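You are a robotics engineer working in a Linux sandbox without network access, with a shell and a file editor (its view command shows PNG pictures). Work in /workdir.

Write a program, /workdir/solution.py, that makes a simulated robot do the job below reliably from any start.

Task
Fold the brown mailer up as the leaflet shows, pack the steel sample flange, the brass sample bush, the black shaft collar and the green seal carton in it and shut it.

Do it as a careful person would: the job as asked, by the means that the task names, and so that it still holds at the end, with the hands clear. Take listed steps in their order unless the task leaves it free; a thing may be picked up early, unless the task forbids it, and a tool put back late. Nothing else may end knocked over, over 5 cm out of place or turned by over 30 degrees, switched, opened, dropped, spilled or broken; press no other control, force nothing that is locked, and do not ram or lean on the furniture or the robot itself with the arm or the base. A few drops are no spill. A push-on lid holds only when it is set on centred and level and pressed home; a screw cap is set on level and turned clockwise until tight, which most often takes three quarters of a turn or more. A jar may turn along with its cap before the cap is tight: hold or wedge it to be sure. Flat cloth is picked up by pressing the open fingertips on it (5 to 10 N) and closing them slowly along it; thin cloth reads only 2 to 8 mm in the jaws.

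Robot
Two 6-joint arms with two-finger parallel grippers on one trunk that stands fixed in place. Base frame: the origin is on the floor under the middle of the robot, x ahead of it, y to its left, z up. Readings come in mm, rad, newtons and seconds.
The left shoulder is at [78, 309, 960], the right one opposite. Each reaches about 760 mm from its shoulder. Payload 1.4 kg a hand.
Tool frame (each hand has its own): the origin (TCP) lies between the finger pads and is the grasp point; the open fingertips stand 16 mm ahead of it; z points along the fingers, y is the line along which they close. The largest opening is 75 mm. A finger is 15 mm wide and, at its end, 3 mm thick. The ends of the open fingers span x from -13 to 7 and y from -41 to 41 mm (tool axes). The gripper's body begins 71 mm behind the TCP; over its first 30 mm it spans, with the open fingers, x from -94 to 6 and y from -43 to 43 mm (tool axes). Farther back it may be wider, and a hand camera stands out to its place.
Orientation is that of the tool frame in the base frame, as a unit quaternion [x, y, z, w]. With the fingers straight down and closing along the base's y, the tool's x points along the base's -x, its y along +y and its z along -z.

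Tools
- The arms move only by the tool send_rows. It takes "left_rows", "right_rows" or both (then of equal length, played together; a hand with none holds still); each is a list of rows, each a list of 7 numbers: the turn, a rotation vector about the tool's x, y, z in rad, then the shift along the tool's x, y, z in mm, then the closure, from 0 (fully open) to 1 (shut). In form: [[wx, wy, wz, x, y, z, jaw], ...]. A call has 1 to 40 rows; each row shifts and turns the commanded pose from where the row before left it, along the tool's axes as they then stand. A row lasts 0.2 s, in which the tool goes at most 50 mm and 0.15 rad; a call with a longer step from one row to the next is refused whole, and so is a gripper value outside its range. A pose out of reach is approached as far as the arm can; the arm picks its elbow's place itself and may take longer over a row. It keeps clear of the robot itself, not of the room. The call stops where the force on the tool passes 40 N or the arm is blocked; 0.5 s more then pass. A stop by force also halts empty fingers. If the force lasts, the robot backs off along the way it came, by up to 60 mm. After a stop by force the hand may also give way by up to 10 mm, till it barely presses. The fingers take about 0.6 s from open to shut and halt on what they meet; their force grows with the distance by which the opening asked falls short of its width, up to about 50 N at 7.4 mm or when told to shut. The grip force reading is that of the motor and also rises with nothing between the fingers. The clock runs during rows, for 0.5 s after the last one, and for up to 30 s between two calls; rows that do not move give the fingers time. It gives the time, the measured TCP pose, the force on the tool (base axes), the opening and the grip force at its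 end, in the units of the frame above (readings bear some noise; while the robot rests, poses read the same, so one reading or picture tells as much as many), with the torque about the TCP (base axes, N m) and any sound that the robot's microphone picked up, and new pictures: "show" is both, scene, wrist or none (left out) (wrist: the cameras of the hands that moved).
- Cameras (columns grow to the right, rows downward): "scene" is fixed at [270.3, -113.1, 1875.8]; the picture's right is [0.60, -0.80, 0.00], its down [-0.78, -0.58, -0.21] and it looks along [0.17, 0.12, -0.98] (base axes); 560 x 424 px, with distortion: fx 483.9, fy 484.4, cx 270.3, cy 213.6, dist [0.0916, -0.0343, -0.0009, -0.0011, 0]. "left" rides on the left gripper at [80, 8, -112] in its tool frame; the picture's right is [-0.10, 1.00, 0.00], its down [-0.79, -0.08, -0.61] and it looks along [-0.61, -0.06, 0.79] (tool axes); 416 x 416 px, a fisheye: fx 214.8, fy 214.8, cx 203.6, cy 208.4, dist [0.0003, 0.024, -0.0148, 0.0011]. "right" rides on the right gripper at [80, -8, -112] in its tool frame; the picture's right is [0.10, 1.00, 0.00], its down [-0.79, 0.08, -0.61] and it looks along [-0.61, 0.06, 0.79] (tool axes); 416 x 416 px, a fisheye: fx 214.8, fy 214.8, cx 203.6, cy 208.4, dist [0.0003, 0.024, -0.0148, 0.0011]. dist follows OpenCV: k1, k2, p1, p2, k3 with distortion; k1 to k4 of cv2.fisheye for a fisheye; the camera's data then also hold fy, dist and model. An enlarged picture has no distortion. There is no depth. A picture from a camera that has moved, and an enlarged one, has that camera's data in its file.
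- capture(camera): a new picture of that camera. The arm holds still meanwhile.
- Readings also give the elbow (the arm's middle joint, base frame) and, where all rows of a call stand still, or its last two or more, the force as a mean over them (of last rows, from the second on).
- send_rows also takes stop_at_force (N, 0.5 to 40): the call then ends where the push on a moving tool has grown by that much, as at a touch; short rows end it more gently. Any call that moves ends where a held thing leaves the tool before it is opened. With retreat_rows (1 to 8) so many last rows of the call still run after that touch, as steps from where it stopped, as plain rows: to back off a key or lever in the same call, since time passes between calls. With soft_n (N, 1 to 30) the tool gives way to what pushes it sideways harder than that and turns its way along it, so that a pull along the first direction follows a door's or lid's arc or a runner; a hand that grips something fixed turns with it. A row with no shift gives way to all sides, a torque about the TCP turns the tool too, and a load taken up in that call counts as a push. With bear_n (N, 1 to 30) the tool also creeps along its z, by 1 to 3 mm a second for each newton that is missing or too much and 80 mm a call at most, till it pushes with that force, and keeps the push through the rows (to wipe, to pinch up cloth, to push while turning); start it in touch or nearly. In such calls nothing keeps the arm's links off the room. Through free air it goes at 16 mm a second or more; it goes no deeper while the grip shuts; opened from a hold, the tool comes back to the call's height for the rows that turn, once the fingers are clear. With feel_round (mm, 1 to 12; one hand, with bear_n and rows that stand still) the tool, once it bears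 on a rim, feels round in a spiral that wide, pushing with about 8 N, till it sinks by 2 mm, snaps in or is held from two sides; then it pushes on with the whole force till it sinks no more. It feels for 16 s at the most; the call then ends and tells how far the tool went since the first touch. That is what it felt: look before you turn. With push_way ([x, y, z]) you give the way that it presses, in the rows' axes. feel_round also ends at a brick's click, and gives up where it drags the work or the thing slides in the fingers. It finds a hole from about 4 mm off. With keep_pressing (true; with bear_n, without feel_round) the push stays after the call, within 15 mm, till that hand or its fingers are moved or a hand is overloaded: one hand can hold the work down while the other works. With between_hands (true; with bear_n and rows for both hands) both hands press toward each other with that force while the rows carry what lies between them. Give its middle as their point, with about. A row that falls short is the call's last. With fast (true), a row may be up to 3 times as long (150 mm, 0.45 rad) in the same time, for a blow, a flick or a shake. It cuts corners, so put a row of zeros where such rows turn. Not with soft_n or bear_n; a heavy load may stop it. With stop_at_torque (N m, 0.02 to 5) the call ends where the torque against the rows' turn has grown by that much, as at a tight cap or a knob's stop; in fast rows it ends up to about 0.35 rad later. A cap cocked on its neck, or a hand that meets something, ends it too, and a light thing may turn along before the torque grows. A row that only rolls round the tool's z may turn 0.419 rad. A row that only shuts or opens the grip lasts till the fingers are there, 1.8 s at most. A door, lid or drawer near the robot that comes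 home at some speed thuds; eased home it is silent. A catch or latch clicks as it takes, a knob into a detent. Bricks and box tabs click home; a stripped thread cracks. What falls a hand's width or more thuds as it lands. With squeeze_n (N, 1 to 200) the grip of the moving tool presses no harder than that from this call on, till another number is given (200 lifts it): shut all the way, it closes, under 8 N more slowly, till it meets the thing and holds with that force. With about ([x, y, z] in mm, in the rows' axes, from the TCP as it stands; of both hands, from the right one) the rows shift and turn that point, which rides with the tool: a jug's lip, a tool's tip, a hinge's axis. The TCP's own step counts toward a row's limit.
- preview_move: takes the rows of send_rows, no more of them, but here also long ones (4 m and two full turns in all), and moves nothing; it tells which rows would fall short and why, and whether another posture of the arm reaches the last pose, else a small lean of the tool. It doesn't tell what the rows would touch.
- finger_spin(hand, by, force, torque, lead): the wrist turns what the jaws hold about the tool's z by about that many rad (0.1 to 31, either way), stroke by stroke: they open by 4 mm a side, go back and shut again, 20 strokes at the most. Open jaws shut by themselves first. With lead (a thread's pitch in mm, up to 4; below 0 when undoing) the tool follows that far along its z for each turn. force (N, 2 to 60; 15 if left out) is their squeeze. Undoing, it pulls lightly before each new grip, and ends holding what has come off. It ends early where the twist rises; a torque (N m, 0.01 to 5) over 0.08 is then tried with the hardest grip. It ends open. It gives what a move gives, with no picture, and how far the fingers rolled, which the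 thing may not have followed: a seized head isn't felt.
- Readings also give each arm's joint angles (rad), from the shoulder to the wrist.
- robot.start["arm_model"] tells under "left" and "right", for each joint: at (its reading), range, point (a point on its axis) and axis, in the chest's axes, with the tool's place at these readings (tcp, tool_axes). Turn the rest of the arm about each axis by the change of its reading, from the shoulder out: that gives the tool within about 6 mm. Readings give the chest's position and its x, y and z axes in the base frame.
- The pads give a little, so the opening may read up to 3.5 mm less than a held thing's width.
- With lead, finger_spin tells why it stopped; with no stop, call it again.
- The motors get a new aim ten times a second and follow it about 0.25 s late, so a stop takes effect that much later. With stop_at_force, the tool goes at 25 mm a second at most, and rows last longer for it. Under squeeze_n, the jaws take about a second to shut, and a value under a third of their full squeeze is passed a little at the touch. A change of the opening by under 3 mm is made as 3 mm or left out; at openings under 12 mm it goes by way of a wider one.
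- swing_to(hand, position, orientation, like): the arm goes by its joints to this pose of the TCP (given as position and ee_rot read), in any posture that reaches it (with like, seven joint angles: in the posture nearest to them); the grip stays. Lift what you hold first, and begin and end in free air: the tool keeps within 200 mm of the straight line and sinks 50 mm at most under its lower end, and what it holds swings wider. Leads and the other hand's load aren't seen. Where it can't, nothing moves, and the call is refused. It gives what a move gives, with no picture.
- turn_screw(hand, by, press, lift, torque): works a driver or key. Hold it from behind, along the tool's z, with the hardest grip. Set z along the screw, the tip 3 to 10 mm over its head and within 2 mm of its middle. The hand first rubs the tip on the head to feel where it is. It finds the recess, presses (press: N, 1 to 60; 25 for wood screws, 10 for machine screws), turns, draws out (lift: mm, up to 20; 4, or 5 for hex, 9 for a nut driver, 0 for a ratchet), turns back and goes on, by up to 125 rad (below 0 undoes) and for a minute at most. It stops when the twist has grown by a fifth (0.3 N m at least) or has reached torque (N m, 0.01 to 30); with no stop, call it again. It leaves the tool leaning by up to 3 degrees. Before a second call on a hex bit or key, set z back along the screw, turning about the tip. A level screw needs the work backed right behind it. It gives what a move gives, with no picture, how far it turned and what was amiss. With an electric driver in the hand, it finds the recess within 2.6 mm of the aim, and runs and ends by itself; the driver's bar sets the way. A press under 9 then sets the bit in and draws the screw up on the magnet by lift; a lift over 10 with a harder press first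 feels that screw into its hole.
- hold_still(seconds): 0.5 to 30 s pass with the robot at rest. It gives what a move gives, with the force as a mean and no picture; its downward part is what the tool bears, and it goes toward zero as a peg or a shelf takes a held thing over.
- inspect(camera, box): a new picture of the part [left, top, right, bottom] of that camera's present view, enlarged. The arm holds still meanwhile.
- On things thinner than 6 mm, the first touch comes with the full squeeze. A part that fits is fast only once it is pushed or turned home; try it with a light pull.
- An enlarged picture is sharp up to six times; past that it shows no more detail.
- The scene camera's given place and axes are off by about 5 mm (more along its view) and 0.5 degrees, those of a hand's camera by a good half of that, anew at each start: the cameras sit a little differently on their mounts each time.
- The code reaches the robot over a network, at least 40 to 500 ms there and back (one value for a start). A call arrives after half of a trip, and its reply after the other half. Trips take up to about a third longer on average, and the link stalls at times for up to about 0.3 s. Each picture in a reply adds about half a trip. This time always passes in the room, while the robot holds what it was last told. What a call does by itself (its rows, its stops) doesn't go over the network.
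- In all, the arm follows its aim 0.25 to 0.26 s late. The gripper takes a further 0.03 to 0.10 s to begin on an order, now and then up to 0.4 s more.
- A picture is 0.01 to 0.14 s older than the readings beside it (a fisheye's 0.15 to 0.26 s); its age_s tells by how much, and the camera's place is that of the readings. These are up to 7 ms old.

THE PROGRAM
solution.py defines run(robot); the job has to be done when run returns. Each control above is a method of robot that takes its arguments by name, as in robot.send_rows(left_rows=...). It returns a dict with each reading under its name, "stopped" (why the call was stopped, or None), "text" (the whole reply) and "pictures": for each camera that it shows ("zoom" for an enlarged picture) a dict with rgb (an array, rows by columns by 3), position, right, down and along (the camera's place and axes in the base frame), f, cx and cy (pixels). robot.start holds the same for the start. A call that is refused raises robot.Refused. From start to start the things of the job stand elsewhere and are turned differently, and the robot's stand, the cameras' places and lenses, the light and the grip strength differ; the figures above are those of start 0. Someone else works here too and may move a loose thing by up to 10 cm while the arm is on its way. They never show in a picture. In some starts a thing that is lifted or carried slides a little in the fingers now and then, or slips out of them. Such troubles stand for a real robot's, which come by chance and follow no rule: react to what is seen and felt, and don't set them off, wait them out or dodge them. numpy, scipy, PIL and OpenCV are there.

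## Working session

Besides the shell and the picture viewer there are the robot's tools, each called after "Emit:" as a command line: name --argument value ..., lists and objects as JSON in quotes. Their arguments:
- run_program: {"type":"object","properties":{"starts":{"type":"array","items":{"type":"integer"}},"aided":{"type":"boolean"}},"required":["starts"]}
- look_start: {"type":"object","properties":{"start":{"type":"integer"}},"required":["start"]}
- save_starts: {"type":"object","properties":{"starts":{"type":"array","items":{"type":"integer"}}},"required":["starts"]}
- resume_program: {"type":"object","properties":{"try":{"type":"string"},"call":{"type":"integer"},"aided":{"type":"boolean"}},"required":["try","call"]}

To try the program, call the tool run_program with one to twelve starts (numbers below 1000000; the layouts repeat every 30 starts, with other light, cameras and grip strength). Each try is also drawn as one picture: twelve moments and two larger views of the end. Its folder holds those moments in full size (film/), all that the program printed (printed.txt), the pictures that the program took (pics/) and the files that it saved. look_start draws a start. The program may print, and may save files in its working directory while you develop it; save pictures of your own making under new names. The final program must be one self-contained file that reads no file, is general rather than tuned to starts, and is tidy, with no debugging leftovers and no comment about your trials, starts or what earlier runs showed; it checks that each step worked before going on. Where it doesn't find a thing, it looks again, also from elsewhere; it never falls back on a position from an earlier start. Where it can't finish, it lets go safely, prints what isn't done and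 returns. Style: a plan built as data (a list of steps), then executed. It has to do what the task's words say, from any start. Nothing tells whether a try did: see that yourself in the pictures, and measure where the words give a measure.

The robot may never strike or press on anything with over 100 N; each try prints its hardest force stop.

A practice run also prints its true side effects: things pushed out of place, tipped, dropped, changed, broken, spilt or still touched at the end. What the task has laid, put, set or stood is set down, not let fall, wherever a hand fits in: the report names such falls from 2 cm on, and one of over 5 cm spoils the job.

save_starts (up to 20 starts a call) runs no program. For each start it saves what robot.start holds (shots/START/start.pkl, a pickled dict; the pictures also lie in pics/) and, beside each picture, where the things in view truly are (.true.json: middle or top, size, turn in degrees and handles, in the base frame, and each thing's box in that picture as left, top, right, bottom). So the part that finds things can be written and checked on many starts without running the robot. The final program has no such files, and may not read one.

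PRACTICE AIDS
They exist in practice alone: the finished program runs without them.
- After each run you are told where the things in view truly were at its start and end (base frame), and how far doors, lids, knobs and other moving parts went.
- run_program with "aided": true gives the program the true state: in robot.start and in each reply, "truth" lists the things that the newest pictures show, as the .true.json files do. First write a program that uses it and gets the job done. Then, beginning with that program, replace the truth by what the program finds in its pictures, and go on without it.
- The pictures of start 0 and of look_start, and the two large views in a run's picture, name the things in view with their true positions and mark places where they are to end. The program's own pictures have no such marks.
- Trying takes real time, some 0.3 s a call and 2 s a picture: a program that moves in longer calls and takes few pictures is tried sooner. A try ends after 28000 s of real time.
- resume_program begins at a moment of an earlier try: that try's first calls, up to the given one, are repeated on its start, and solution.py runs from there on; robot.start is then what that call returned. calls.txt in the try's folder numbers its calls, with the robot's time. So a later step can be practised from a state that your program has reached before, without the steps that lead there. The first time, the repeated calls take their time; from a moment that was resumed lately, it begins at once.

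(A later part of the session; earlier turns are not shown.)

Emit:
run_program --starts '[0,5,11,18,24,27]' --aided true

```text
start 0: the program crashed; ended at 116 s after 60 calls; force stops 0; side effects: none; picture: runs/056_start0/film.png
truly, at the start (base frame, mm): brown mailer middle [533.0, -89.0, 721.0], turned 50.0 degrees; steel sample flange middle [601.0, 240.0, 729.0], turned -136.0 degrees; brown mailer inside top [529.0, -87.0, 723.0], turned 50.0 degrees; brass sample bush middle [542.0, 153.0, 730.0], turned -73.0 degrees; black shaft collar middle [563.0, -438.0, 729.0], turned 21.0 degrees; green seal carton middle [560.0, -297.0, 729.0], turned -30.0 degrees; brown mailer left inner wall middle [412.0, -231.0, 721.0], turned to -0.0 degrees (shut 90.0, open 0.0); brown mailer left wall top middle [432.0, -207.0, 721.0], turned to -0.0 degrees (shut 90.0, open 0.0)
truly, at the end (base frame, mm): brown mailer middle [533.0, -89.0, 721.0], turned 50.0 degrees; steel sample flange middle [601.0, 240.0, 729.0], turned -136.0 degrees; brown mailer inside top [529.0, -87.0, 723.0], turned 50.0 degrees; brass sample bush middle [542.0, 153.0, 730.0], turned -73.0 degrees; black shaft collar middle [563.0, -438.0, 729.0], turned 21.0 degrees; green seal carton middle [472.0, -462.0, 729.0], turned -66.0 degrees; brown mailer left inner wall middle [412.0, -231.0, 721.0], turned to -0.0 degrees (shut 90.0, open 0.0); brown mailer left front ear middle [520.0, -226.0, 721.0], turned to -0.0 degrees (shut 90.0, open 0.0); brown mailer left wall top middle [432.0, -207.0, 721.0], turned to -0.0 degrees (shut 90.0, open 0.0); brown mailer left outer wall middle [453.0, -183.0, 721.0], turned to -0.0 degrees (shut 90.0, open 0.0); brown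 mailer left back ear middle [399.0, -124.0, 721.0], turned to 0.0 degrees (shut 90.0, open 0.0); brown mailer front wall middle [594.0, -141.0, 721.0], turned to 0.0 degrees (shut 90.0, open 0.0); brown mailer right lid wing middle [477.0, 93.0, 721.0], turned to 0.0 degrees (shut 90.0, open 0.0); brown mailer tuck flap middle [354.0, 63.0, 721.0], turned to -0.0 degrees (shut 90.0, open 0.0); brown mailer lid middle [411.0, 14.0, 721.0], turned to -0.0 degrees (shut 90.0, open 0.0); brown mailer right back ear middle [545.0, 48.0, 721.0], turned to 0.0 degrees (shut 90.0, open 0.0)
truly, parts that move: brown mailer left inner wall turns from 90 (shut) to 0 (open) degrees: -0 at the start, -0 to -0 on the way, -0 at the end; brown mailer left wall top turns from 90 (shut) to 0 (open) degrees: -0 at the start, -0 to -0 on the way, -0 at the end; brown mailer left front ear turns from 90 (shut) to 0 (open) degrees: -0 at the start, -0 to -0 on the way, -0 at the end; brown mailer left outer wall turns from 90 (shut) to 0 (open) degrees: -0 at the start, -0 to -0 on the way, -0 at the end; brown mailer left back ear turns from 90 (shut) to 0 (open) degrees: 0 at the start, 0 to 0 on the way, 0 at the end; brown mailer right lid wing turns from 90 (shut) to 0 (open) degrees: 0 at the start, 0 to 0 on the way, 0 at the end; brown mailer front wall turns from 90 (shut) to 0 (open) degrees: 0 at the start, 0 to 0 on the way, 0 at the end; brown mailer tuck flap turns from 90 (shut) to 0 (open) degrees: -0 at the start, -0 to -0 on the way, -0 at the end
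Traceback (most recent call last):
  File "solution.py", line 1681, in run
    steps(begin(robot))
    ~~~~~^^^^^^^^^^^^^^
  File "solution.py", line 1678, in steps
    try: carry_out(job,D.step);mark(job,'end')
         ~~~~~~~~~^^^^^^^^^^^^
  File "solution.py", line 1568, in carry_out
    if attempt(job, step.what, step.do, *step.details):
       ~~~~~~~^^^^^^^^^^^^^^^^^^^^^^^^^^^^^^^^^^^^^^^^
  File "solution.py", line 1667, in attempt
    mark(job,'%d %s'%(D.step,what))
    ~~~~^^^^^^^^^^^^^^^^^^^^^^^^^^^
  File "solution.py", line 1656, in mark
    D.states[D.t]=freeze(job)
                  ~~~~~~^^^^^
  File "solution.py", line 1646, in freeze
    return pickle.dumps((arms,fr(job.box),{k:fr(v) for k,v in job.samples.items()},rest,D.ang,D.calls,D.step,fr(D.W0),D.things,D.box))
           ~~~~~~~~~~~~^^^^^^^^^^^^^^^^^^^^^^^^^^^^^^^^^^^^^^^^^^^^^^^^^^^^^^^^^^^^^^^^^^^^^^^^^^^^^^^^^^^^^^^^^^^^^^^^^^^^^^^^^^^^^^^
_pickle.PicklingError: Can't pickle <class '<run_path>.Grip'>: import of module '<run_path>' failed

start 5: the program crashed; ended at 128 s after 68 calls; force stops 0; side effects: none; picture: runs/056_start5/film.png
truly, at the start (base frame, mm): brown mailer middle [381.0, 29.0, 721.0], turned -103.0 degrees; steel sample flange middle [369.0, 367.0, 729.0], turned -158.0 degrees; brown mailer inside top [385.0, 28.0, 723.0], turned -103.0 degrees; brass sample bush middle [642.0, 194.0, 730.0], turned 106.0 degrees; black shaft collar middle [421.0, -310.0, 729.0], turned -79.0 degrees; green seal carton middle [534.0, -273.0, 729.0], turned -59.0 degrees; brown mailer right wall top middle [345.0, -122.0, 721.0], turned to -0.0 degrees (shut 90.0, open 0.0); brown mailer right inner wall middle [338.0, -153.0, 721.0], turned to -0.0 degrees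 (shut 90.0, open 0.0); brown mailer right outer wall middle [353.0, -91.0, 721.0], turned to -0.0 degrees (shut 90.0, open 0.0); brown mailer right front ear middle [278.0, -63.0, 721.0], turned to -0.0 degrees (shut 90.0, open 0.0); brown mailer right back ear middle [432.0, -99.0, 721.0], turned to 0.0 degrees (shut 90.0, open 0.0); brown mailer front wall middle [302.0, 47.0, 721.0], turned to 0.0 degrees (shut 90.0, open 0.0); brown mailer back wall middle [459.0, 10.0, 721.0], turned to -0.0 degrees (shut 90.0, open 0.0); brown mailer right lid wing middle [513.0, -108.0, 721.0], turned to 0.0 degrees (shut 90.0, open 0.0); brown mailer lid middle [536.0, -8.0, 721.0], turned to -0.0 degrees (shut 90.0, open 0.0); brown mailer left front ear middle [329.0, 156.0, 721.0], turned to -0.0 degrees (shut 90.0, open 0.0)
truly, at the end (base frame, mm): brown mailer middle [381.0, 29.0, 721.0], turned -103.0 degrees; steel sample flange middle [369.0, 367.0, 729.0], turned -158.0 degrees; brown mailer inside top [385.0, 28.0, 723.0], turned -103.0 degrees; brass sample bush middle [642.0, 194.0, 730.0], turned 106.0 degrees; black shaft collar middle [398.0, -458.0, 729.0], turned -69.0 degrees; green seal carton middle [566.0, -455.0, 729.0], turned -63.0 degrees; brown mailer left inner wall middle [423.0, 210.0, 721.0], turned to -0.0 degrees (shut 90.0, open 0.0); brown mailer left wall top middle [416.0, 180.0, 721.0], turned to -0.0 degrees (shut 90.0, open 0.0); brown mailer left outer wall middle [408.0, 148.0, 721.0], turned to -0.0 degrees (shut 90.0, open 0.0); brown mailer left front ear middle [329.0, 156.0, 721.0], turned to -0.0 degrees (shut 90.0, open 0.0); brown mailer left back ear middle [483.0, 120.0, 721.0], turned to 0.0 degrees (shut 90.0, open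 0.0); brown mailer right lid wing middle [513.0, -108.0, 721.0], turned to 0.0 degrees (shut 90.0, open 0.0); brown mailer right inner wall middle [338.0, -153.0, 721.0], turned to -0.0 degrees (shut 90.0, open 0.0); brown mailer right back ear middle [432.0, -99.0, 721.0], turned to 0.0 degrees (shut 90.0, open 0.0); brown mailer left lid wing middle [560.0, 93.0, 721.0], turned to 0.0 degrees (shut 90.0, open 0.0); brown mailer front wall middle [302.0, 47.0, 721.0], turned to 0.0 degrees (shut 90.0, open 0.0)
truly, parts that move: brown mailer right wall top turns from 90 (shut) to 0 (open) degrees: -0 at the start, -0 to -0 on the way, -0 at the end; brown mailer right inner wall turns from 90 (shut) to 0 (open) degrees: -0 at the start, -0 to -0 on the way, -0 at the end; brown mailer right outer wall turns from 90 (shut) to 0 (open) degrees: -0 at the start, -0 to -0 on the way, -0 at the end; brown mailer right front ear turns from 90 (shut) to 0 (open) degrees: -0 at the start, -0 to -0 on the way, -0 at the end; brown mailer right back ear turns from 90 (shut) to 0 (open) degrees: 0 at the start, 0 to 0 on the way, 0 at the end; brown mailer front wall turns from 90 (shut) to 0 (open) degrees: 0 at the start, 0 to 0 on the way, 0 at the end; brown mailer back wall turns from 90 (shut) to 0 (open) degrees: -0 at the start, -0 to -0 on the way, -0 at the end; brown mailer right lid wing turns from 90 (shut) to 0 (open) degrees: 0 at the start, 0 to 0 on the way, 0 at the end
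Traceback (most recent call last):
  File "solution.py", line 1681, in run
    steps(begin(robot))
    ~~~~~^^^^^^^^^^^^^^
  File "solution.py", line 1678, in steps
    try: carry_out(job,D.step);mark(job,'end')
         ~~~~~~~~~^^^^^^^^^^^^
  File "solution.py", line 1568, in carry_out
    if attempt(job, step.what, step.do, *step.details):
       ~~~~~~~^^^^^^^^^^^^^^^^^^^^^^^^^^^^^^^^^^^^^^^^
  File "solution.py", line 1667, in attempt
    mark(job,'%d %s'%(D.step,what))
    ~~~~^^^^^^^^^^^^^^^^^^^^^^^^^^^
  File "solution.py", line 1656, in mark
    D.states[D.t]=freeze(job)
                  ~~~~~~^^^^^
  File "solution.py", line 1646, in freeze
    return pickle.dumps((arms,fr(job.box),{k:fr(v) for k,v in job.samples.items()},rest,D.ang,D.calls,D.step,fr(D.W0),D.things,D.box))
           ~~~~~~~~~~~~^^^^^^^^^^^^^^^^^^^^^^^^^^^^^^^^^^^^^^^^^^^^^^^^^^^^^^^^^^^^^^^^^^^^^^^^^^^^^^^^^^^^^^^^^^^^^^^^^^^^^^^^^^^^^^^
_pickle.PicklingError: Can't pickle <class '<run_path>.Grip'>: import of module '<run_path>' failed

start 11: the program crashed; ended at 99 s after 56 calls; force stops 0; side effects: none; picture: runs/056_start11/film.png
truly, at the start (base frame, mm): brown mailer middle [470.0, -146.0, 721.0], turned -53.0 degrees; steel sample flange middle [533.0, 315.0, 729.0], turned 157.0 degrees; brown mailer inside top [474.0, -144.0, 723.0], turned -53.0 degrees; brass sample bush middle [483.0, 210.0, 730.0], turned 140.0 degrees; black shaft collar middle [455.0, -424.0, 729.0], turned 147.0 degrees; green seal carton middle [669.0, -376.0, 729.0], turned -179.0 degrees; brown mailer front wall middle [406.0, -194.0, 721.0], turned to 0.0 degrees (shut 90.0, open 0.0); brown mailer right front ear middle [474.0, -283.0, 721.0], turned to -0.0 degrees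 (shut 90.0, open 0.0); brown mailer left front ear middle [340.0, -103.0, 721.0], turned to -0.0 degrees (shut 90.0, open 0.0); brown mailer left inner wall middle [359.0, 4.0, 721.0], turned to -0.0 degrees (shut 90.0, open 0.0); brown mailer left wall top middle [378.0, -22.0, 721.0], turned to -0.0 degrees (shut 90.0, open 0.0); brown mailer right outer wall middle [544.0, -244.0, 721.0], turned to -0.0 degrees (shut 90.0, open 0.0); brown mailer left outer wall middle [397.0, -48.0, 721.0], turned to -0.0 degrees (shut 90.0, open 0.0); brown mailer right wall top middle [563.0, -270.0, 721.0], turned to -0.0 degrees (shut 90.0, open 0.0); brown mailer right inner wall middle [582.0, -295.0, 721.0], turned to -0.0 degrees (shut 90.0, open 0.0); brown mailer back wall middle [535.0, -98.0, 721.0], turned to -0.0 degrees (shut 90.0, open 0.0)
truly, at the end (base frame, mm): brown mailer middle [470.0, -146.0, 721.0], turned -53.0 degrees; steel sample flange middle [533.0, 315.0, 729.0], turned 157.0 degrees; brown mailer inside top [474.0, -144.0, 723.0], turned -53.0 degrees; brass sample bush middle [483.0, 210.0, 730.0], turned 140.0 degrees; black shaft collar middle [455.0, -424.0, 729.0], turned 147.0 degrees; green seal carton middle [577.0, -457.0, 729.0], turned -126.0 degrees; brown mailer right inner wall middle [582.0, -295.0, 721.0], turned to -0.0 degrees (shut 90.0, open 0.0); brown mailer right wall top middle [563.0, -270.0, 721.0], turned to -0.0 degrees (shut 90.0, open 0.0); brown mailer right front ear middle [474.0, -283.0, 721.0], turned to -0.0 degrees (shut 90.0, open 0.0); brown mailer right outer wall middle [544.0, -244.0, 721.0], turned to -0.0 degrees (shut 90.0, open 0.0); brown mailer right back ear middle [601.0, -189.0, 721.0], turned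 to 0.0 degrees (shut 90.0, open 0.0); brown mailer front wall middle [406.0, -194.0, 721.0], turned to 0.0 degrees (shut 90.0, open 0.0); brown mailer right lid wing middle [660.0, -133.0, 721.0], turned to 0.0 degrees (shut 90.0, open 0.0); brown mailer back wall middle [535.0, -98.0, 721.0], turned to -0.0 degrees (shut 90.0, open 0.0); brown mailer lid middle [598.0, -51.0, 721.0], turned to -0.0 degrees (shut 90.0, open 0.0); brown mailer left lid wing middle [537.0, 32.0, 721.0], turned to 0.0 degrees (shut 90.0, open 0.0)
truly, parts that move: brown mailer front wall turns from 90 (shut) to 0 (open) degrees: 0 at the start, 0 to 0 on the way, 0 at the end; brown mailer right front ear turns from 90 (shut) to 0 (open) degrees: -0 at the start, -0 to -0 on the way, -0 at the end; brown mailer left front ear turns from 90 (shut) to 0 (open) degrees: -0 at the start, -0 to -0 on the way, -0 at the end; brown mailer left inner wall turns from 90 (shut) to 0 (open) degrees: -0 at the start, -0 to -0 on the way, -0 at the end; brown mailer left wall top turns from 90 (shut) to 0 (open) degrees: -0 at the start, -0 to -0 on the way, -0 at the end; brown mailer right outer wall turns from 90 (shut) to 0 (open) degrees: -0 at the start, -0 to -0 on the way, -0 at the end; brown mailer left outer wall turns from 90 (shut) to 0 (open) degrees: -0 at the start, -0 to -0 on the way, -0 at the end; brown mailer right wall top turns from 90 (shut) to 0 (open) degrees: -0 at the start, -0 to -0 on the way, -0 at the end
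Traceback (most recent call last):
  File "solution.py", line 1681, in run
    steps(begin(robot))
    ~~~~~^^^^^^^^^^^^^^
  File "solution.py", line 1678, in steps
    try: carry_out(job,D.step);mark(job,'end')
         ~~~~~~~~~^^^^^^^^^^^^
  File "solution.py", line 1568, in carry_out
    if attempt(job, step.what, step.do, *step.details):
       ~~~~~~~^^^^^^^^^^^^^^^^^^^^^^^^^^^^^^^^^^^^^^^^
  File "solution.py", line 1667, in attempt
    mark(job,'%d %s'%(D.step,what))
    ~~~~^^^^^^^^^^^^^^^^^^^^^^^^^^^
  File "solution.py", line 1656, in mark
    D.states[D.t]=freeze(job)
                  ~~~~~~^^^^^
  File "solution.py", line 1646, in freeze
    return pickle.dumps((arms,fr(job.box),{k:fr(v) for k,v in job.samples.items()},rest,D.ang,D.calls,D.step,fr(D.W0),D.things,D.box))
           ~~~~~~~~~~~~^^^^^^^^^^^^^^^^^^^^^^^^^^^^^^^^^^^^^^^^^^^^^^^^^^^^^^^^^^^^^^^^^^^^^^^^^^^^^^^^^^^^^^^^^^^^^^^^^^^^^^^^^^^^^^^
_pickle.PicklingError: Can't pickle <class '<run_path>.Grip'>: import of module '<run_path>' failed

start 18: the program crashed; ended at 112 s after 64 calls; force stops 0; side effects: sample flange is still touched; picture: runs/056_start18/film.png
truly, at the start (base frame, mm): brown mailer middle [342.0, -94.0, 721.0], turned -82.0 degrees; steel sample flange middle [280.0, 221.0, 729.0], turned 166.0 degrees; brown mailer inside top [346.0, -93.0, 723.0], turned -82.0 degrees; brass sample bush middle [354.0, 233.0, 730.0], turned -38.0 degrees; black shaft collar middle [445.0, -372.0, 729.0], turned 124.0 degrees; green seal carton middle [354.0, -369.0, 729.0], turned 108.0 degrees; brown mailer left inner wall middle [315.0, 91.0, 721.0], turned to -0.0 degrees (shut 90.0, open 0.0); brown mailer left wall top middle [320.0, 60.0, 721.0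], turned to -0.0 degrees (shut 90.0, open 0.0); brown mailer right outer wall middle [360.0, -215.0, 721.0], turned to -0.0 degrees (shut 90.0, open 0.0); brown mailer right wall top middle [365.0, -247.0, 721.0], turned to -0.0 degrees (shut 90.0, open 0.0); brown mailer right front ear middle [280.0, -216.0, 721.0], turned to -0.0 degrees (shut 90.0, open 0.0); brown mailer left outer wall middle [324.0, 28.0, 721.0], turned to -0.0 degrees (shut 90.0, open 0.0); brown mailer right inner wall middle [369.0, -278.0, 721.0], turned to -0.0 degrees (shut 90.0, open 0.0); brown mailer left back ear middle [404.0, 29.0, 721.0], turned to 0.0 degrees (shut 90.0, open 0.0); brown mailer left front ear middle [248.0, 6.0, 721.0], turned to -0.0 degrees (shut 90.0, open 0.0); brown mailer right back ear middle [437.0, -193.0, 721.0], turned to 0.0 degrees (shut 90.0, open 0.0)
truly, at the end (base frame, mm): brown mailer middle [342.0, -94.0, 721.0], turned -82.0 degrees; steel sample flange middle [281.0, 221.0, 730.0], turned 165.0 degrees; brown mailer inside top [346.0, -93.0, 723.0], turned -82.0 degrees; brass sample bush middle [354.0, 233.0, 730.0], turned -38.0 degrees; black shaft collar middle [445.0, -372.0, 729.0], turned 124.0 degrees; green seal carton middle [354.0, -369.0, 729.0], turned 108.0 degrees; brown mailer left inner wall middle [315.0, 91.0, 721.0], turned to -0.0 degrees (shut 90.0, open 0.0); brown mailer left wall top middle [320.0, 60.0, 721.0], turned to -0.0 degrees (shut 90.0, open 0.0); brown mailer left outer wall middle [324.0, 28.0, 721.0], turned to -0.0 degrees (shut 90.0, open 0.0); brown mailer left front ear middle [248.0, 6.0, 721.0], turned to -0.0 degrees (shut 90.0, open 0.0); brown mailer left back ear middle [404.0, 29.0, 721.0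], turned to 0.0 degrees (shut 90.0, open 0.0); brown mailer right inner wall middle [369.0, -278.0, 721.0], turned to -0.0 degrees (shut 90.0, open 0.0); brown mailer right wall top middle [365.0, -247.0, 721.0], turned to -0.0 degrees (shut 90.0, open 0.0); brown mailer right outer wall middle [360.0, -215.0, 721.0], turned to -0.0 degrees (shut 90.0, open 0.0); brown mailer left lid wing middle [485.0, 32.0, 721.0], turned to 0.0 degrees (shut 90.0, open 0.0); brown mailer right back ear middle [437.0, -193.0, 721.0], turned to 0.0 degrees (shut 90.0, open 0.0)
truly, parts that move: brown mailer left inner wall turns from 90 (shut) to 0 (open) degrees: -0 at the start, -0 to -0 on the way, -0 at the end; brown mailer left wall top turns from 90 (shut) to 0 (open) degrees: -0 at the start, -0 to -0 on the way, -0 at the end; brown mailer right outer wall turns from 90 (shut) to 0 (open) degrees: -0 at the start, -0 to -0 on the way, -0 at the end; brown mailer right wall top turns from 90 (shut) to 0 (open) degrees: -0 at the start, -0 to -0 on the way, -0 at the end; brown mailer right front ear turns from 90 (shut) to 0 (open) degrees: -0 at the start, -0 to -0 on the way, -0 at the end; brown mailer left outer wall turns from 90 (shut) to 0 (open) degrees: -0 at the start, -0 to -0 on the way, -0 at the end; brown mailer right inner wall turns from 90 (shut) to 0 (open) degrees: -0 at the start, -0 to -0 on the way, -0 at the end; brown mailer left back ear turns from 90 (shut) to 0 (open) degrees: 0 at the start, 0 to 0 on the way, 0 at the end
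Could not clear the left of the table: the steel sample flange is not in the fingers.
Traceback (most recent call last):
  File "solution.py", line 1681, in run
    steps(begin(robot))
    ~~~~~^^^^^^^^^^^^^^
  File "solution.py", line 1678, in steps
    try: carry_out(job,D.step);mark(job,'end')
         ~~~~~~~~~^^^^^^^^^^^^
  File "solution.py", line 1572, in carry_out
    if not any(attempt(job, 'stand clear', recover, step) for _ in range(2)) or failures[i] == ATTEMPTS:
           ~~~^^^^^^^^^^^^^^^^^^^^^^^^^^^^^^^^^^^^^^^^^^^^^^^^^^^^^^^^^^^^^^
  File "solution.py", line 1572, in <genexpr>
    if not any(attempt(job, 'stand clear', recover, step) for _ in range(2)) or failures[i] == ATTEMPTS:
               ~~~~~~~^^^^^^^^^^^^^^^^^^^^^^^^^^^^^^^^^^^
  File "solution.py", line 1667, in attempt
    mark(job,'%d %s'%(D.step,what))
    ~~~~^^^^^^^^^^^^^^^^^^^^^^^^^^^
  File "solution.py", line 1656, in mark
    D.states[D.t]=freeze(job)
                  ~~~~~~^^^^^
  File "solution.py", line 1646, in freeze
    return pickle.dumps((arms,fr(job.box),{k:fr(v) for k,v in job.samples.items()},rest,D.ang,D.calls,D.step,fr(D.W0),D.things,D.box))
           ~~~~~~~~~~~~^^^^^^^^^^^^^^^^^^^^^^^^^^^^^^^^^^^^^^^^^^^^^^^^^^^^^^^^^^^^^^^^^^^^^^^^^^^^^^^^^^^^^^^^^^^^^^^^^^^^^^^^^^^^^^^
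_pickle.PicklingError: Can't pickle <class '<run_path>.Grip'>: import of module '<run_path>' failed

start 24: the program crashed; ended at 112 s after 59 calls; force stops 0; side effects: none; picture: runs/056_start24/film.png
truly, at the start (base frame, mm): brown mailer middle [473.0, -49.0, 721.0], turned -91.0 degrees; steel sample flange middle [593.0, 198.0, 729.0], turned -28.0 degrees; brown mailer inside top [477.0, -49.0, 723.0], turned -91.0 degrees; brass sample bush middle [677.0, 139.0, 730.0], turned -61.0 degrees; black shaft collar middle [437.0, -379.0, 729.0], turned -39.0 degrees; green seal carton middle [636.0, -343.0, 729.0], turned -45.0 degrees; brown mailer right front ear middle [392.0, -161.0, 721.0], turned to -0.0 degrees (shut 90.0, open 0.0); brown mailer right wall top middle [470.0, -204.0, 721.0], turned to -0.0 degrees (shut 90.0, open 0.0); brown mailer right inner wall middle [470.0, -236.0, 721.0], turned to -0.0 degrees (shut 90.0, open 0.0); brown mailer right outer wall middle [471.0, -172.0, 721.0], turned to -0.0 degrees (shut 90.0, open 0.0); brown mailer front wall middle [392.0, -48.0, 721.0], turned to 0.0 degrees (shut 90.0, open 0.0); brown mailer right back ear middle [550.0, -163.0, 721.0], turned to 0.0 degrees (shut 90.0, open 0.0); brown mailer back wall middle [553.0, -50.0, 721.0], turned to -0.0 degrees (shut 90.0, open 0.0); brown mailer left front ear middle [395.0, 64.0, 721.0], turned to -0.0 degrees (shut 90.0, open 0.0); brown mailer right lid wing middle [631.0, -155.0, 721.0], turned to 0.0 degrees (shut 90.0, open 0.0); brown mailer left outer wall middle [474.0, 73.0, 721.0], turned to -0.0 degrees (shut 90.0, open 0.0)
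truly, at the end (base frame, mm): brown mailer middle [473.0, -49.0, 721.0], turned -91.0 degrees; steel sample flange middle [593.0, 198.0, 729.0], turned -28.0 degrees; brown mailer inside top [477.0, -49.0, 723.0], turned -91.0 degrees; brass sample bush middle [677.0, 139.0, 730.0], turned -61.0 degrees; black shaft collar middle [437.0, -379.0, 729.0], turned -39.0 degrees; green seal carton middle [582.0, -457.0, 729.0], turned -60.0 degrees; brown mailer right inner wall middle [470.0, -236.0, 721.0], turned to -0.0 degrees (shut 90.0, open 0.0); brown mailer right wall top middle [470.0, -204.0, 721.0], turned to -0.0 degrees (shut 90.0, open 0.0); brown mailer right back ear middle [550.0, -163.0, 721.0], turned to 0.0 degrees (shut 90.0, open 0.0); brown mailer right outer wall middle [471.0, -172.0, 721.0], turned to -0.0 degrees (shut 90.0, open 0.0); brown mailer right lid wing middle [631.0, -155.0, 721.0], turned to 0.0 degrees (shut 90.0, open 0.0); brown mailer left inner wall middle [475.0, 137.0, 721.0], turned to -0.0 degrees (shut 90.0, open 0.0); brown mailer left wall top middle [475.0, 106.0, 721.0], turned to -0.0 degrees (shut 90.0, open 0.0); brown mailer right front ear middle [392.0, -161.0, 721.0], turned to -0.0 degrees (shut 90.0, open 0.0); leaflet middle [834.0, -179.0, 853.0], turned -99.0 degrees; brown mailer left outer wall middle [474.0, 73.0, 721.0], turned to -0.0 degrees (shut 90.0, open 0.0)
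truly, parts that move: brown mailer right front ear turns from 90 (shut) to 0 (open) degrees: -0 at the start, -0 to -0 on the way, -0 at the end; brown mailer right wall top turns from 90 (shut) to 0 (open) degrees: -0 at the start, -0 to -0 on the way, -0 at the end; brown mailer right inner wall turns from 90 (shut) to 0 (open) degrees: -0 at the start, -0 to -0 on the way, -0 at the end; brown mailer right outer wall turns from 90 (shut) to 0 (open) degrees: -0 at the start, -0 to -0 on the way, -0 at the end; brown mailer front wall turns from 90 (shut) to 0 (open) degrees: 0 at the start, 0 to 0 on the way, 0 at the end; brown mailer right back ear turns from 90 (shut) to 0 (open) degrees: 0 at the start, 0 to 0 on the way, 0 at the end; brown mailer back wall turns from 90 (shut) to 0 (open) degrees: -0 at the start, -0 to -0 on the way, -0 at the end; brown mailer left front ear turns from 90 (shut) to 0 (open) degrees: -0 at the start, -0 to -0 on the way, -0 at the end
Traceback (most recent call last):
  File "solution.py", line 1681, in run
    steps(begin(robot))
    ~~~~~^^^^^^^^^^^^^^
  File "solution.py", line 1678, in steps
    try: carry_out(job,D.step);mark(job,'end')
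         ~~~~~~~~~^^^^^^^^^^^^
  File "solution.py", line 1568, in carry_out
    if attempt(job, step.what, step.do, *step.details):
       ~~~~~~~^^^^^^^^^^^^^^^^^^^^^^^^^^^^^^^^^^^^^^^^
  File "solution.py", line 1667, in attempt
    mark(job,'%d %s'%(D.step,what))
    ~~~~^^^^^^^^^^^^^^^^^^^^^^^^^^^
  File "solution.py", line 1656, in mark
    D.states[D.t]=freeze(job)
                  ~~~~~~^^^^^
  File "solution.py", line 1646, in freeze
    return pickle.dumps((arms,fr(job.box),{k:fr(v) for k,v in job.samples.items()},rest,D.ang,D.calls,D.step,fr(D.W0),D.things,D.box))
           ~~~~~~~~~~~~^^^^^^^^^^^^^^^^^^^^^^^^^^^^^^^^^^^^^^^^^^^^^^^^^^^^^^^^^^^^^^^^^^^^^^^^^^^^^^^^^^^^^^^^^^^^^^^^^^^^^^^^^^^^^^^
_pickle.PicklingError: Can't pickle <class '<run_path>.Grip'>: import of module '<run_path>' failed

start 27: the program crashed; ended at 126 s after 71 calls; force stops 0; side effects: none; picture: runs/056_start27/film.png
truly, at the start (base frame, mm): brown mailer middle [396.0, 22.0, 721.0], turned 65.0 degrees; steel sample flange middle [309.0, 255.0, 729.0], turned 63.0 degrees; brown mailer inside top [392.0, 24.0, 723.0], turned 65.0 degrees; brass sample bush middle [511.0, 339.0, 730.0], turned 103.0 degrees; black shaft collar middle [335.0, -333.0, 729.0], turned 163.0 degrees; green seal carton middle [541.0, -326.0, 729.0], turned -6.0 degrees; brown mailer back wall middle [323.0, 56.0, 721.0], turned to -0.0 degrees (shut 90.0, open 0.0); brown mailer right back ear middle [371.0, 157.0, 721.0], turned to 0.0 degrees (shut 90.0, open 0.0); brown mailer right lid wing middle [294.0, 183.0, 721.0], turned to 0.0 degrees (shut 90.0, open 0.0); brown mailer lid middle [251.0, 89.0, 721.0], turned to -0.0 degrees (shut 90.0, open 0.0); brown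 mailer left inner wall middle [317.0, -147.0, 721.0], turned to -0.0 degrees (shut 90.0, open 0.0); brown mailer left wall top middle [331.0, -118.0, 721.0], turned to -0.0 degrees (shut 90.0, open 0.0); brown mailer right outer wall middle [447.0, 133.0, 721.0], turned to -0.0 degrees (shut 90.0, open 0.0); brown mailer left outer wall middle [344.0, -89.0, 721.0], turned to -0.0 degrees (shut 90.0, open 0.0); brown mailer tuck flap middle [183.0, 121.0, 721.0], turned to -0.0 degrees (shut 90.0, open 0.0); brown mailer right wall top middle [461.0, 163.0, 721.0], turned to -0.0 degrees (shut 90.0, open 0.0)
truly, at the end (base frame, mm): brown mailer middle [396.0, 22.0, 721.0], turned 65.0 degrees; steel sample flange middle [309.0, 255.0, 729.0], turned 63.0 degrees; brown mailer inside top [392.0, 24.0, 723.0], turned 65.0 degrees; brass sample bush middle [511.0, 339.0, 730.0], turned 103.0 degrees; black shaft collar middle [478.0, -439.0, 729.0], turned 159.0 degrees; green seal carton middle [559.0, -436.0, 729.0], turned 53.0 degrees; brown mailer right inner wall middle [474.0, 191.0, 721.0], turned to -0.0 degrees (shut 90.0, open 0.0); brown mailer right lid wing middle [294.0, 183.0, 721.0], turned to 0.0 degrees (shut 90.0, open 0.0); brown mailer right back ear middle [371.0, 157.0, 721.0], turned to 0.0 degrees (shut 90.0, open 0.0); brown mailer right wall top middle [461.0, 163.0, 721.0], turned to -0.0 degrees (shut 90.0, open 0.0); brown mailer right outer wall middle [447.0, 133.0, 721.0], turned to -0.0 degrees (shut 90.0, open 0.0); brown mailer left front ear middle [420.0, -113.0, 721.0], turned to -0.0 degrees (shut 90.0, open 0.0); leaflet middle [782.0, -131.0, 853.0], turned -89.0 degrees; brown mailer left inner wall middle [317.0, -147.0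, 721.0], turned to -0.0 degrees (shut 90.0, open 0.0); brown mailer right front ear middle [515.0, 91.0, 721.0], turned to -0.0 degrees (shut 90.0, open 0.0); brown mailer left wall top middle [331.0, -118.0, 721.0], turned to -0.0 degrees (shut 90.0, open 0.0)
truly, parts that move: brown mailer back wall turns from 90 (shut) to 0 (open) degrees: -0 at the start, -0 to -0 on the way, -0 at the end; brown mailer right back ear turns from 90 (shut) to 0 (open) degrees: 0 at the start, 0 to 0 on the way, 0 at the end; brown mailer right lid wing turns from 90 (shut) to 0 (open) degrees: 0 at the start, 0 to 0 on the way, 0 at the end; brown mailer lid turns from 90 (shut) to 0 (open) degrees: -0 at the start, -0 to -0 on the way, -0 at the end; brown mailer left inner wall turns from 90 (shut) to 0 (open) degrees: -0 at the start, -0 to -0 on the way, -0 at the end; brown mailer left wall top turns from 90 (shut) to 0 (open) degrees: -0 at the start, -0 to -0 on the way, -0 at the end; brown mailer right outer wall turns from 90 (shut) to 0 (open) degrees: -0 at the start, -0 to -0 on the way, -0 at the end; brown mailer left outer wall turns from 90 (shut) to 0 (open) degrees: -0 at the start, -0 to -0 on the way, -0 at the end
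Traceback (most recent call last):
  File "solution.py", line 1681, in run
    steps(begin(robot))
    ~~~~~^^^^^^^^^^^^^^
  File "solution.py", line 1678, in steps
    try: carry_out(job,D.step);mark(job,'end')
         ~~~~~~~~~^^^^^^^^^^^^
  File "solution.py", line 1568, in carry_out
    if attempt(job, step.what, step.do, *step.details):
       ~~~~~~~^^^^^^^^^^^^^^^^^^^^^^^^^^^^^^^^^^^^^^^^
  File "solution.py", line 1667, in attempt
    mark(job,'%d %s'%(D.step,what))
    ~~~~^^^^^^^^^^^^^^^^^^^^^^^^^^^
  File "solution.py", line 1656, in mark
    D.states[D.t]=freeze(job)
                  ~~~~~~^^^^^
  File "solution.py", line 1646, in freeze
    return pickle.dumps((arms,fr(job.box),{k:fr(v) for k,v in job.samples.items()},rest,D.ang,D.calls,D.step,fr(D.W0),D.things,D.box))
           ~~~~~~~~~~~~^^^^^^^^^^^^^^^^^^^^^^^^^^^^^^^^^^^^^^^^^^^^^^^^^^^^^^^^^^^^^^^^^^^^^^^^^^^^^^^^^^^^^^^^^^^^^^^^^^^^^^^^^^^^^^^
_pickle.PicklingError: Can't pickle <class '<run_path>.Grip'>: import of module '<run_path>' failed
```

```bash
cd /workdir; ls; wc -l src/*.py dev/*.py; cat dev/hooks.py; cat dev/mk.sh; cat dev/u1.py dev/u2.py; cat dev/log.sh
```

```text
__pycache__
bak
dev
pics
runs
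shots
solution.py
src
start0
   151 src/a_geometry.py
   303 src/b_vision.py
   243 src/c_motion.py
   200 src/d_job.py
   326 src/e_fold.py
   179 src/f_pack.py
   105 src/g_shut.py
    72 src/h_plan.py
   152 dev/bot.py
    26 dev/box.py
    57 dev/dry.py
    87 dev/dry2.py
     6 dev/ed.py
    17 dev/fing.py
    17 dev/fit.py
    23 dev/gaps.py
    61 dev/geo.py
    13 dev/guard.py
   100 dev/hooks.py
    39 dev/lib.py
     7 dev/lp.py
    84 dev/ops.py
   152 dev/ops2.py
    21 dev/packmap.py
    45 dev/packopt.py
    17 dev/parts.py
    15 dev/reach.py
    21 dev/rect.py
    61 dev/see.py
    15 dev/sheet.py
    29 dev/stiff.py
    22 dev/t1.py
    10 dev/t10.py
    14 dev/t11.py
    19 dev/t12.py
     7 dev/t13.py
     8 dev/t14.py
     6 dev/t15.py
    10 dev/t16.py
    12 dev/t17.py
    13 dev/t18.py
    11 dev/t19.py
    17 dev/t2.py
    11 dev/t20.py
     8 dev/t21.py
    10 dev/t22.py
    12 dev/t23.py
    11 dev/t24.py
    19 dev/t25.py
    21 dev/t3.py
    21 dev/t4.py
    15 dev/t5.py
    27 dev/t6.py
    14 dev/t7.py
    31 dev/t8.py
    25 dev/t9.py
    18 dev/top.py
    20 dev/ts.py
     2 dev/u1.py
     2 dev/u2.py
     2 dev/u3.py
    21 dev/v.py
  3083 total

# ---- dev hooks
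import pickle,glob,time as _time,traceback
np.set_printoptions(precision=1,suppress=True,linewidth=200)
DRY=globals().get('DRY',False)
def say(*a): print(*a) if DRY else print(*a,file=open('log.txt','a'))
def n3(v): return ','.join('%.0f'%x for x in v)
AB={'front':'fw','back':'bw','lid':'lid','flap':'fl'};TN={'front wall':'front','back wall':'back','lid':'lid','tuck flap':'flap'}
for _s in('left','right'):
    for _k,_v,_a in(('front ear','front ear','fe'),('back ear','back ear','be'),('outer wall','outer','o'),('wall top','top','t'),('inner wall','inner','i'),('lid wing','wing','w')): TN[_s+' '+_k]=_s+' '+_v;AB[_s+' '+_v]=_s[0]+_a
class D: job=None;ang={};shown={};box=None;t=0;calls=0;things={};states={};looks=[];step=0;W0=None
def note_truth(r):
    D.t=r.get('time',D.t)
    for x in r.get('truth') or []:
        if 'now' in x: D.ang[TN[x['name'][13:]]]=x['now']
        elif x['name']=='brown mailer': D.box=(*x['centre'][:2],x['yaw'],x['tilt'])
        elif x['name'] in SAMPLES: D.things[x['name']]=x
def changes():
    o=''
    for k,v in D.ang.items():
        if abs(v-D.shown.get(k,0))>=2.5: o+=' %s=%.0f'%(AB[k],v);D.shown[k]=v
    if D.box and norm(vec(D.box)-D.shown.get('box',0))>=2: o+=' @'+n3(D.box);D.shown['box']=vec(D.box)
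    for k,x in D.things.items():
        c=vec(x['centre']);b=D.box and Frame(D.box[:2],D.box[2]).local(c)
        if k in D.job.packed and norm(c-D.shown.get(k,c))<40: D.shown[k]=c;continue
        if norm(c-D.shown.get(k,c))>=1.5: o+=' [%s %s%s]'%(k.split()[-1],'in '+n3(b) if D.box and abs(b[0])<110 and abs(b[1])<70 else n3(c-Z*TABLE),' tilt %d'%x['tilt'] if x.get('tilt') else '')
        if k not in D.shown or norm(c-D.shown[k])>=1.5: D.shown[k]=c
    return o
class Spy:
    def __init__(s,robot): s.r=robot;s.start=robot.start;s.Refused=robot.Refused
    def __getattr__(s,k):
        def f(**kw):
            r=getattr(s.r,k)(**kw);D.calls+=1;note_truth(r)
            ex=[l for l in r.get('text','').split('\n') if not l.startswith(('time','left','right','chest','stops so far','picture','scene')) and l]
            if ex and k!='capture' and k!='inspect': say('   !!',' / '.join(ex)[:110])
            return r
        return f
_send=Hands.send
def send(self,poses,hold,**kw):
    try: _send(self,poses,hold,**kw)
    finally:
        if not DRY:
            B=D.job.box or WORLD;o='c%d'%D.calls
            for s in poses:
                a=self.arm[s];p=a.place();e=p-a.aim.p
                if p[2]<TABLE+150 or norm(e)>5: o+=' %s %s e%s F%s%s'%(a.name[0].upper(),n3(B.local(p)),n3(e@B.R),n3(a.force@B.R),' op%.0f'%a.opening if 1<a.opening<74 else '')
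            c=changes()
            if c or ' ' in o: say(o+c)
Hands.send=send
_look=Job.look
def look(self,doubtful={},*a,**k):
    before=(self.box.o,self.box.yaw,dict(self.folds))
    cams=_look(self,doubtful,*a,**k)
    D.looks.append((D.calls,[{k:v for k,v in c.items() if k not in('smooth','warmth','red less blue','sign')} for c in cams],before,doubtful,dict(D.ang),D.box,(self.box.o,self.box.yaw,dict(self.folds))));pickle.dump(D.looks,open('looks.pkl','wb'))
    o='   look c%d'%D.calls
    if D.box and D.W0:
        T=Frame(D.W0.point(D.box[0],D.box[1],0),D.box[2]+D.W0.yaw);o+=' err %s,%.1f'%(n3(T.local(self.box.o)[:2]),wrap(self.box.yaw-T.yaw))
    say(o,*['%s %.0f(%s)'%(AB[k],v,'%.0f'%D.ang[k] if k in D.ang else '?') for k,v in self.folds.items() if k in doubtful or abs(v-D.ang.get(k,v))>7])
    return cams
if not DRY: Job.look=look
_learn=Arm.learn
def learn(self,s): m=_learn(self,s);say('   learn',self.flaws,m);return m
Arm.learn=learn
def freeze(job):
    arms={s:{k:(v.__dict__ if k=='aim' else v) for k,v in a.__dict__.items()} for s,a in job.arm.items()};fr=lambda f:f and (f.o,f.yaw)
    rest={k:v for k,v in job.__dict__.items() if k not in('robot','hands','arm','go','swing','box','samples')}
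    return pickle.dumps((arms,fr(job.box),{k:fr(v) for k,v in job.samples.items()},rest,D.ang,D.calls,D.step,fr(D.W0),D.things,D.box))
def thaw(robot,prev):
    S=pickle.load(open(glob.glob('/workdir/runs/%s*/states.pkl'%prev)[0],'rb'));t=min(S,key=lambda k:abs(k-robot.start['time']));D.states={k:v for k,v in S.items() if k<=t}
    arms,box,samples,rest,D.ang,D.calls,D.step,W0,D.things,D.box=pickle.loads(S[t]);fr=lambda f:f and Frame(f[0],f[1],f[0][2]);D.W0=fr(W0)
    job=Job.__new__(Job);job.robot=robot;h=job.hands=Hands.__new__(Hands);h.robot=robot;h.heard='';h.arm={}
    for s,d in arms.items():
        a=h.arm[s]=Arm.__new__(Arm);a.steady=np.zeros(3);a.__dict__.update(d);a.aim=Aim();a.aim.__dict__.update(d['aim'])
    job.arm,job.go,job.swing=h.arm,h.go,h.swing;job.box=fr(box);job.packed=set();job.samples={k:fr(v) for k,v in samples.items()};job.__dict__.update(rest)
    say('resumed at',t,robot.start['time'],'step',D.step);return job
def mark(job,what=''):
    D.states[D.t]=freeze(job)
    if not DRY: pickle.dump(D.states,open('states.pkl','wb'))
    say('== c%d t%.0f %s'%(D.calls,D.t,what))
def begin(robot,prev=None):
    robot=Spy(robot);note_truth(robot.start);D.job=thaw(robot,prev) if prev else Job(robot);return D.job
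_attempt=attempt
def attempt(job,what,do,*details):
    names=[s.what for s in PLAN]
    if what in names:
        D.step=names.index(what)
        if D.step>=D.last: mark(job,'%d stop'%D.step);raise Enough()
    mark(job,'%d %s'%(D.step,what))
    def logged(job,*a):
        try: do(job,*a)
        except Exception as e: say('TROUBLE',repr(e)[:200]);D.troubles+=1;raise
    ok=_attempt(job,what,logged,*details)
    if D.troubles>D.most: mark(job,'enough');raise Enough()
    if what==names[0] and D.box: R=rot(Z,job.box.yaw-D.box[2]);D.W0=Frame(job.box.o-R@vec(*D.box[:2],0),job.box.yaw-D.box[2],0)
    return ok
class Enough(Exception): pass
def steps(job,last=99,most=5):
    D.last,D.most,D.troubles=last,most,0
    try: carry_out(job,D.step);mark(job,'end')
    except Enough: pass
#!/bin/sh
cd /workdir; if [ $# -gt 0 ]; then cat src/*.py dev/hooks.py $@ > solution.py; else cat src/*.py > solution.py; fi
def run(robot):
    steps(begin(robot))
def run(robot):
    steps(begin(robot,'054'))
#!/bin/sh
d=$(ls -dt /workdir/runs/*${1}* | head -1); echo $d; cat $d/log.txt | tail -n ${2:-200}
```

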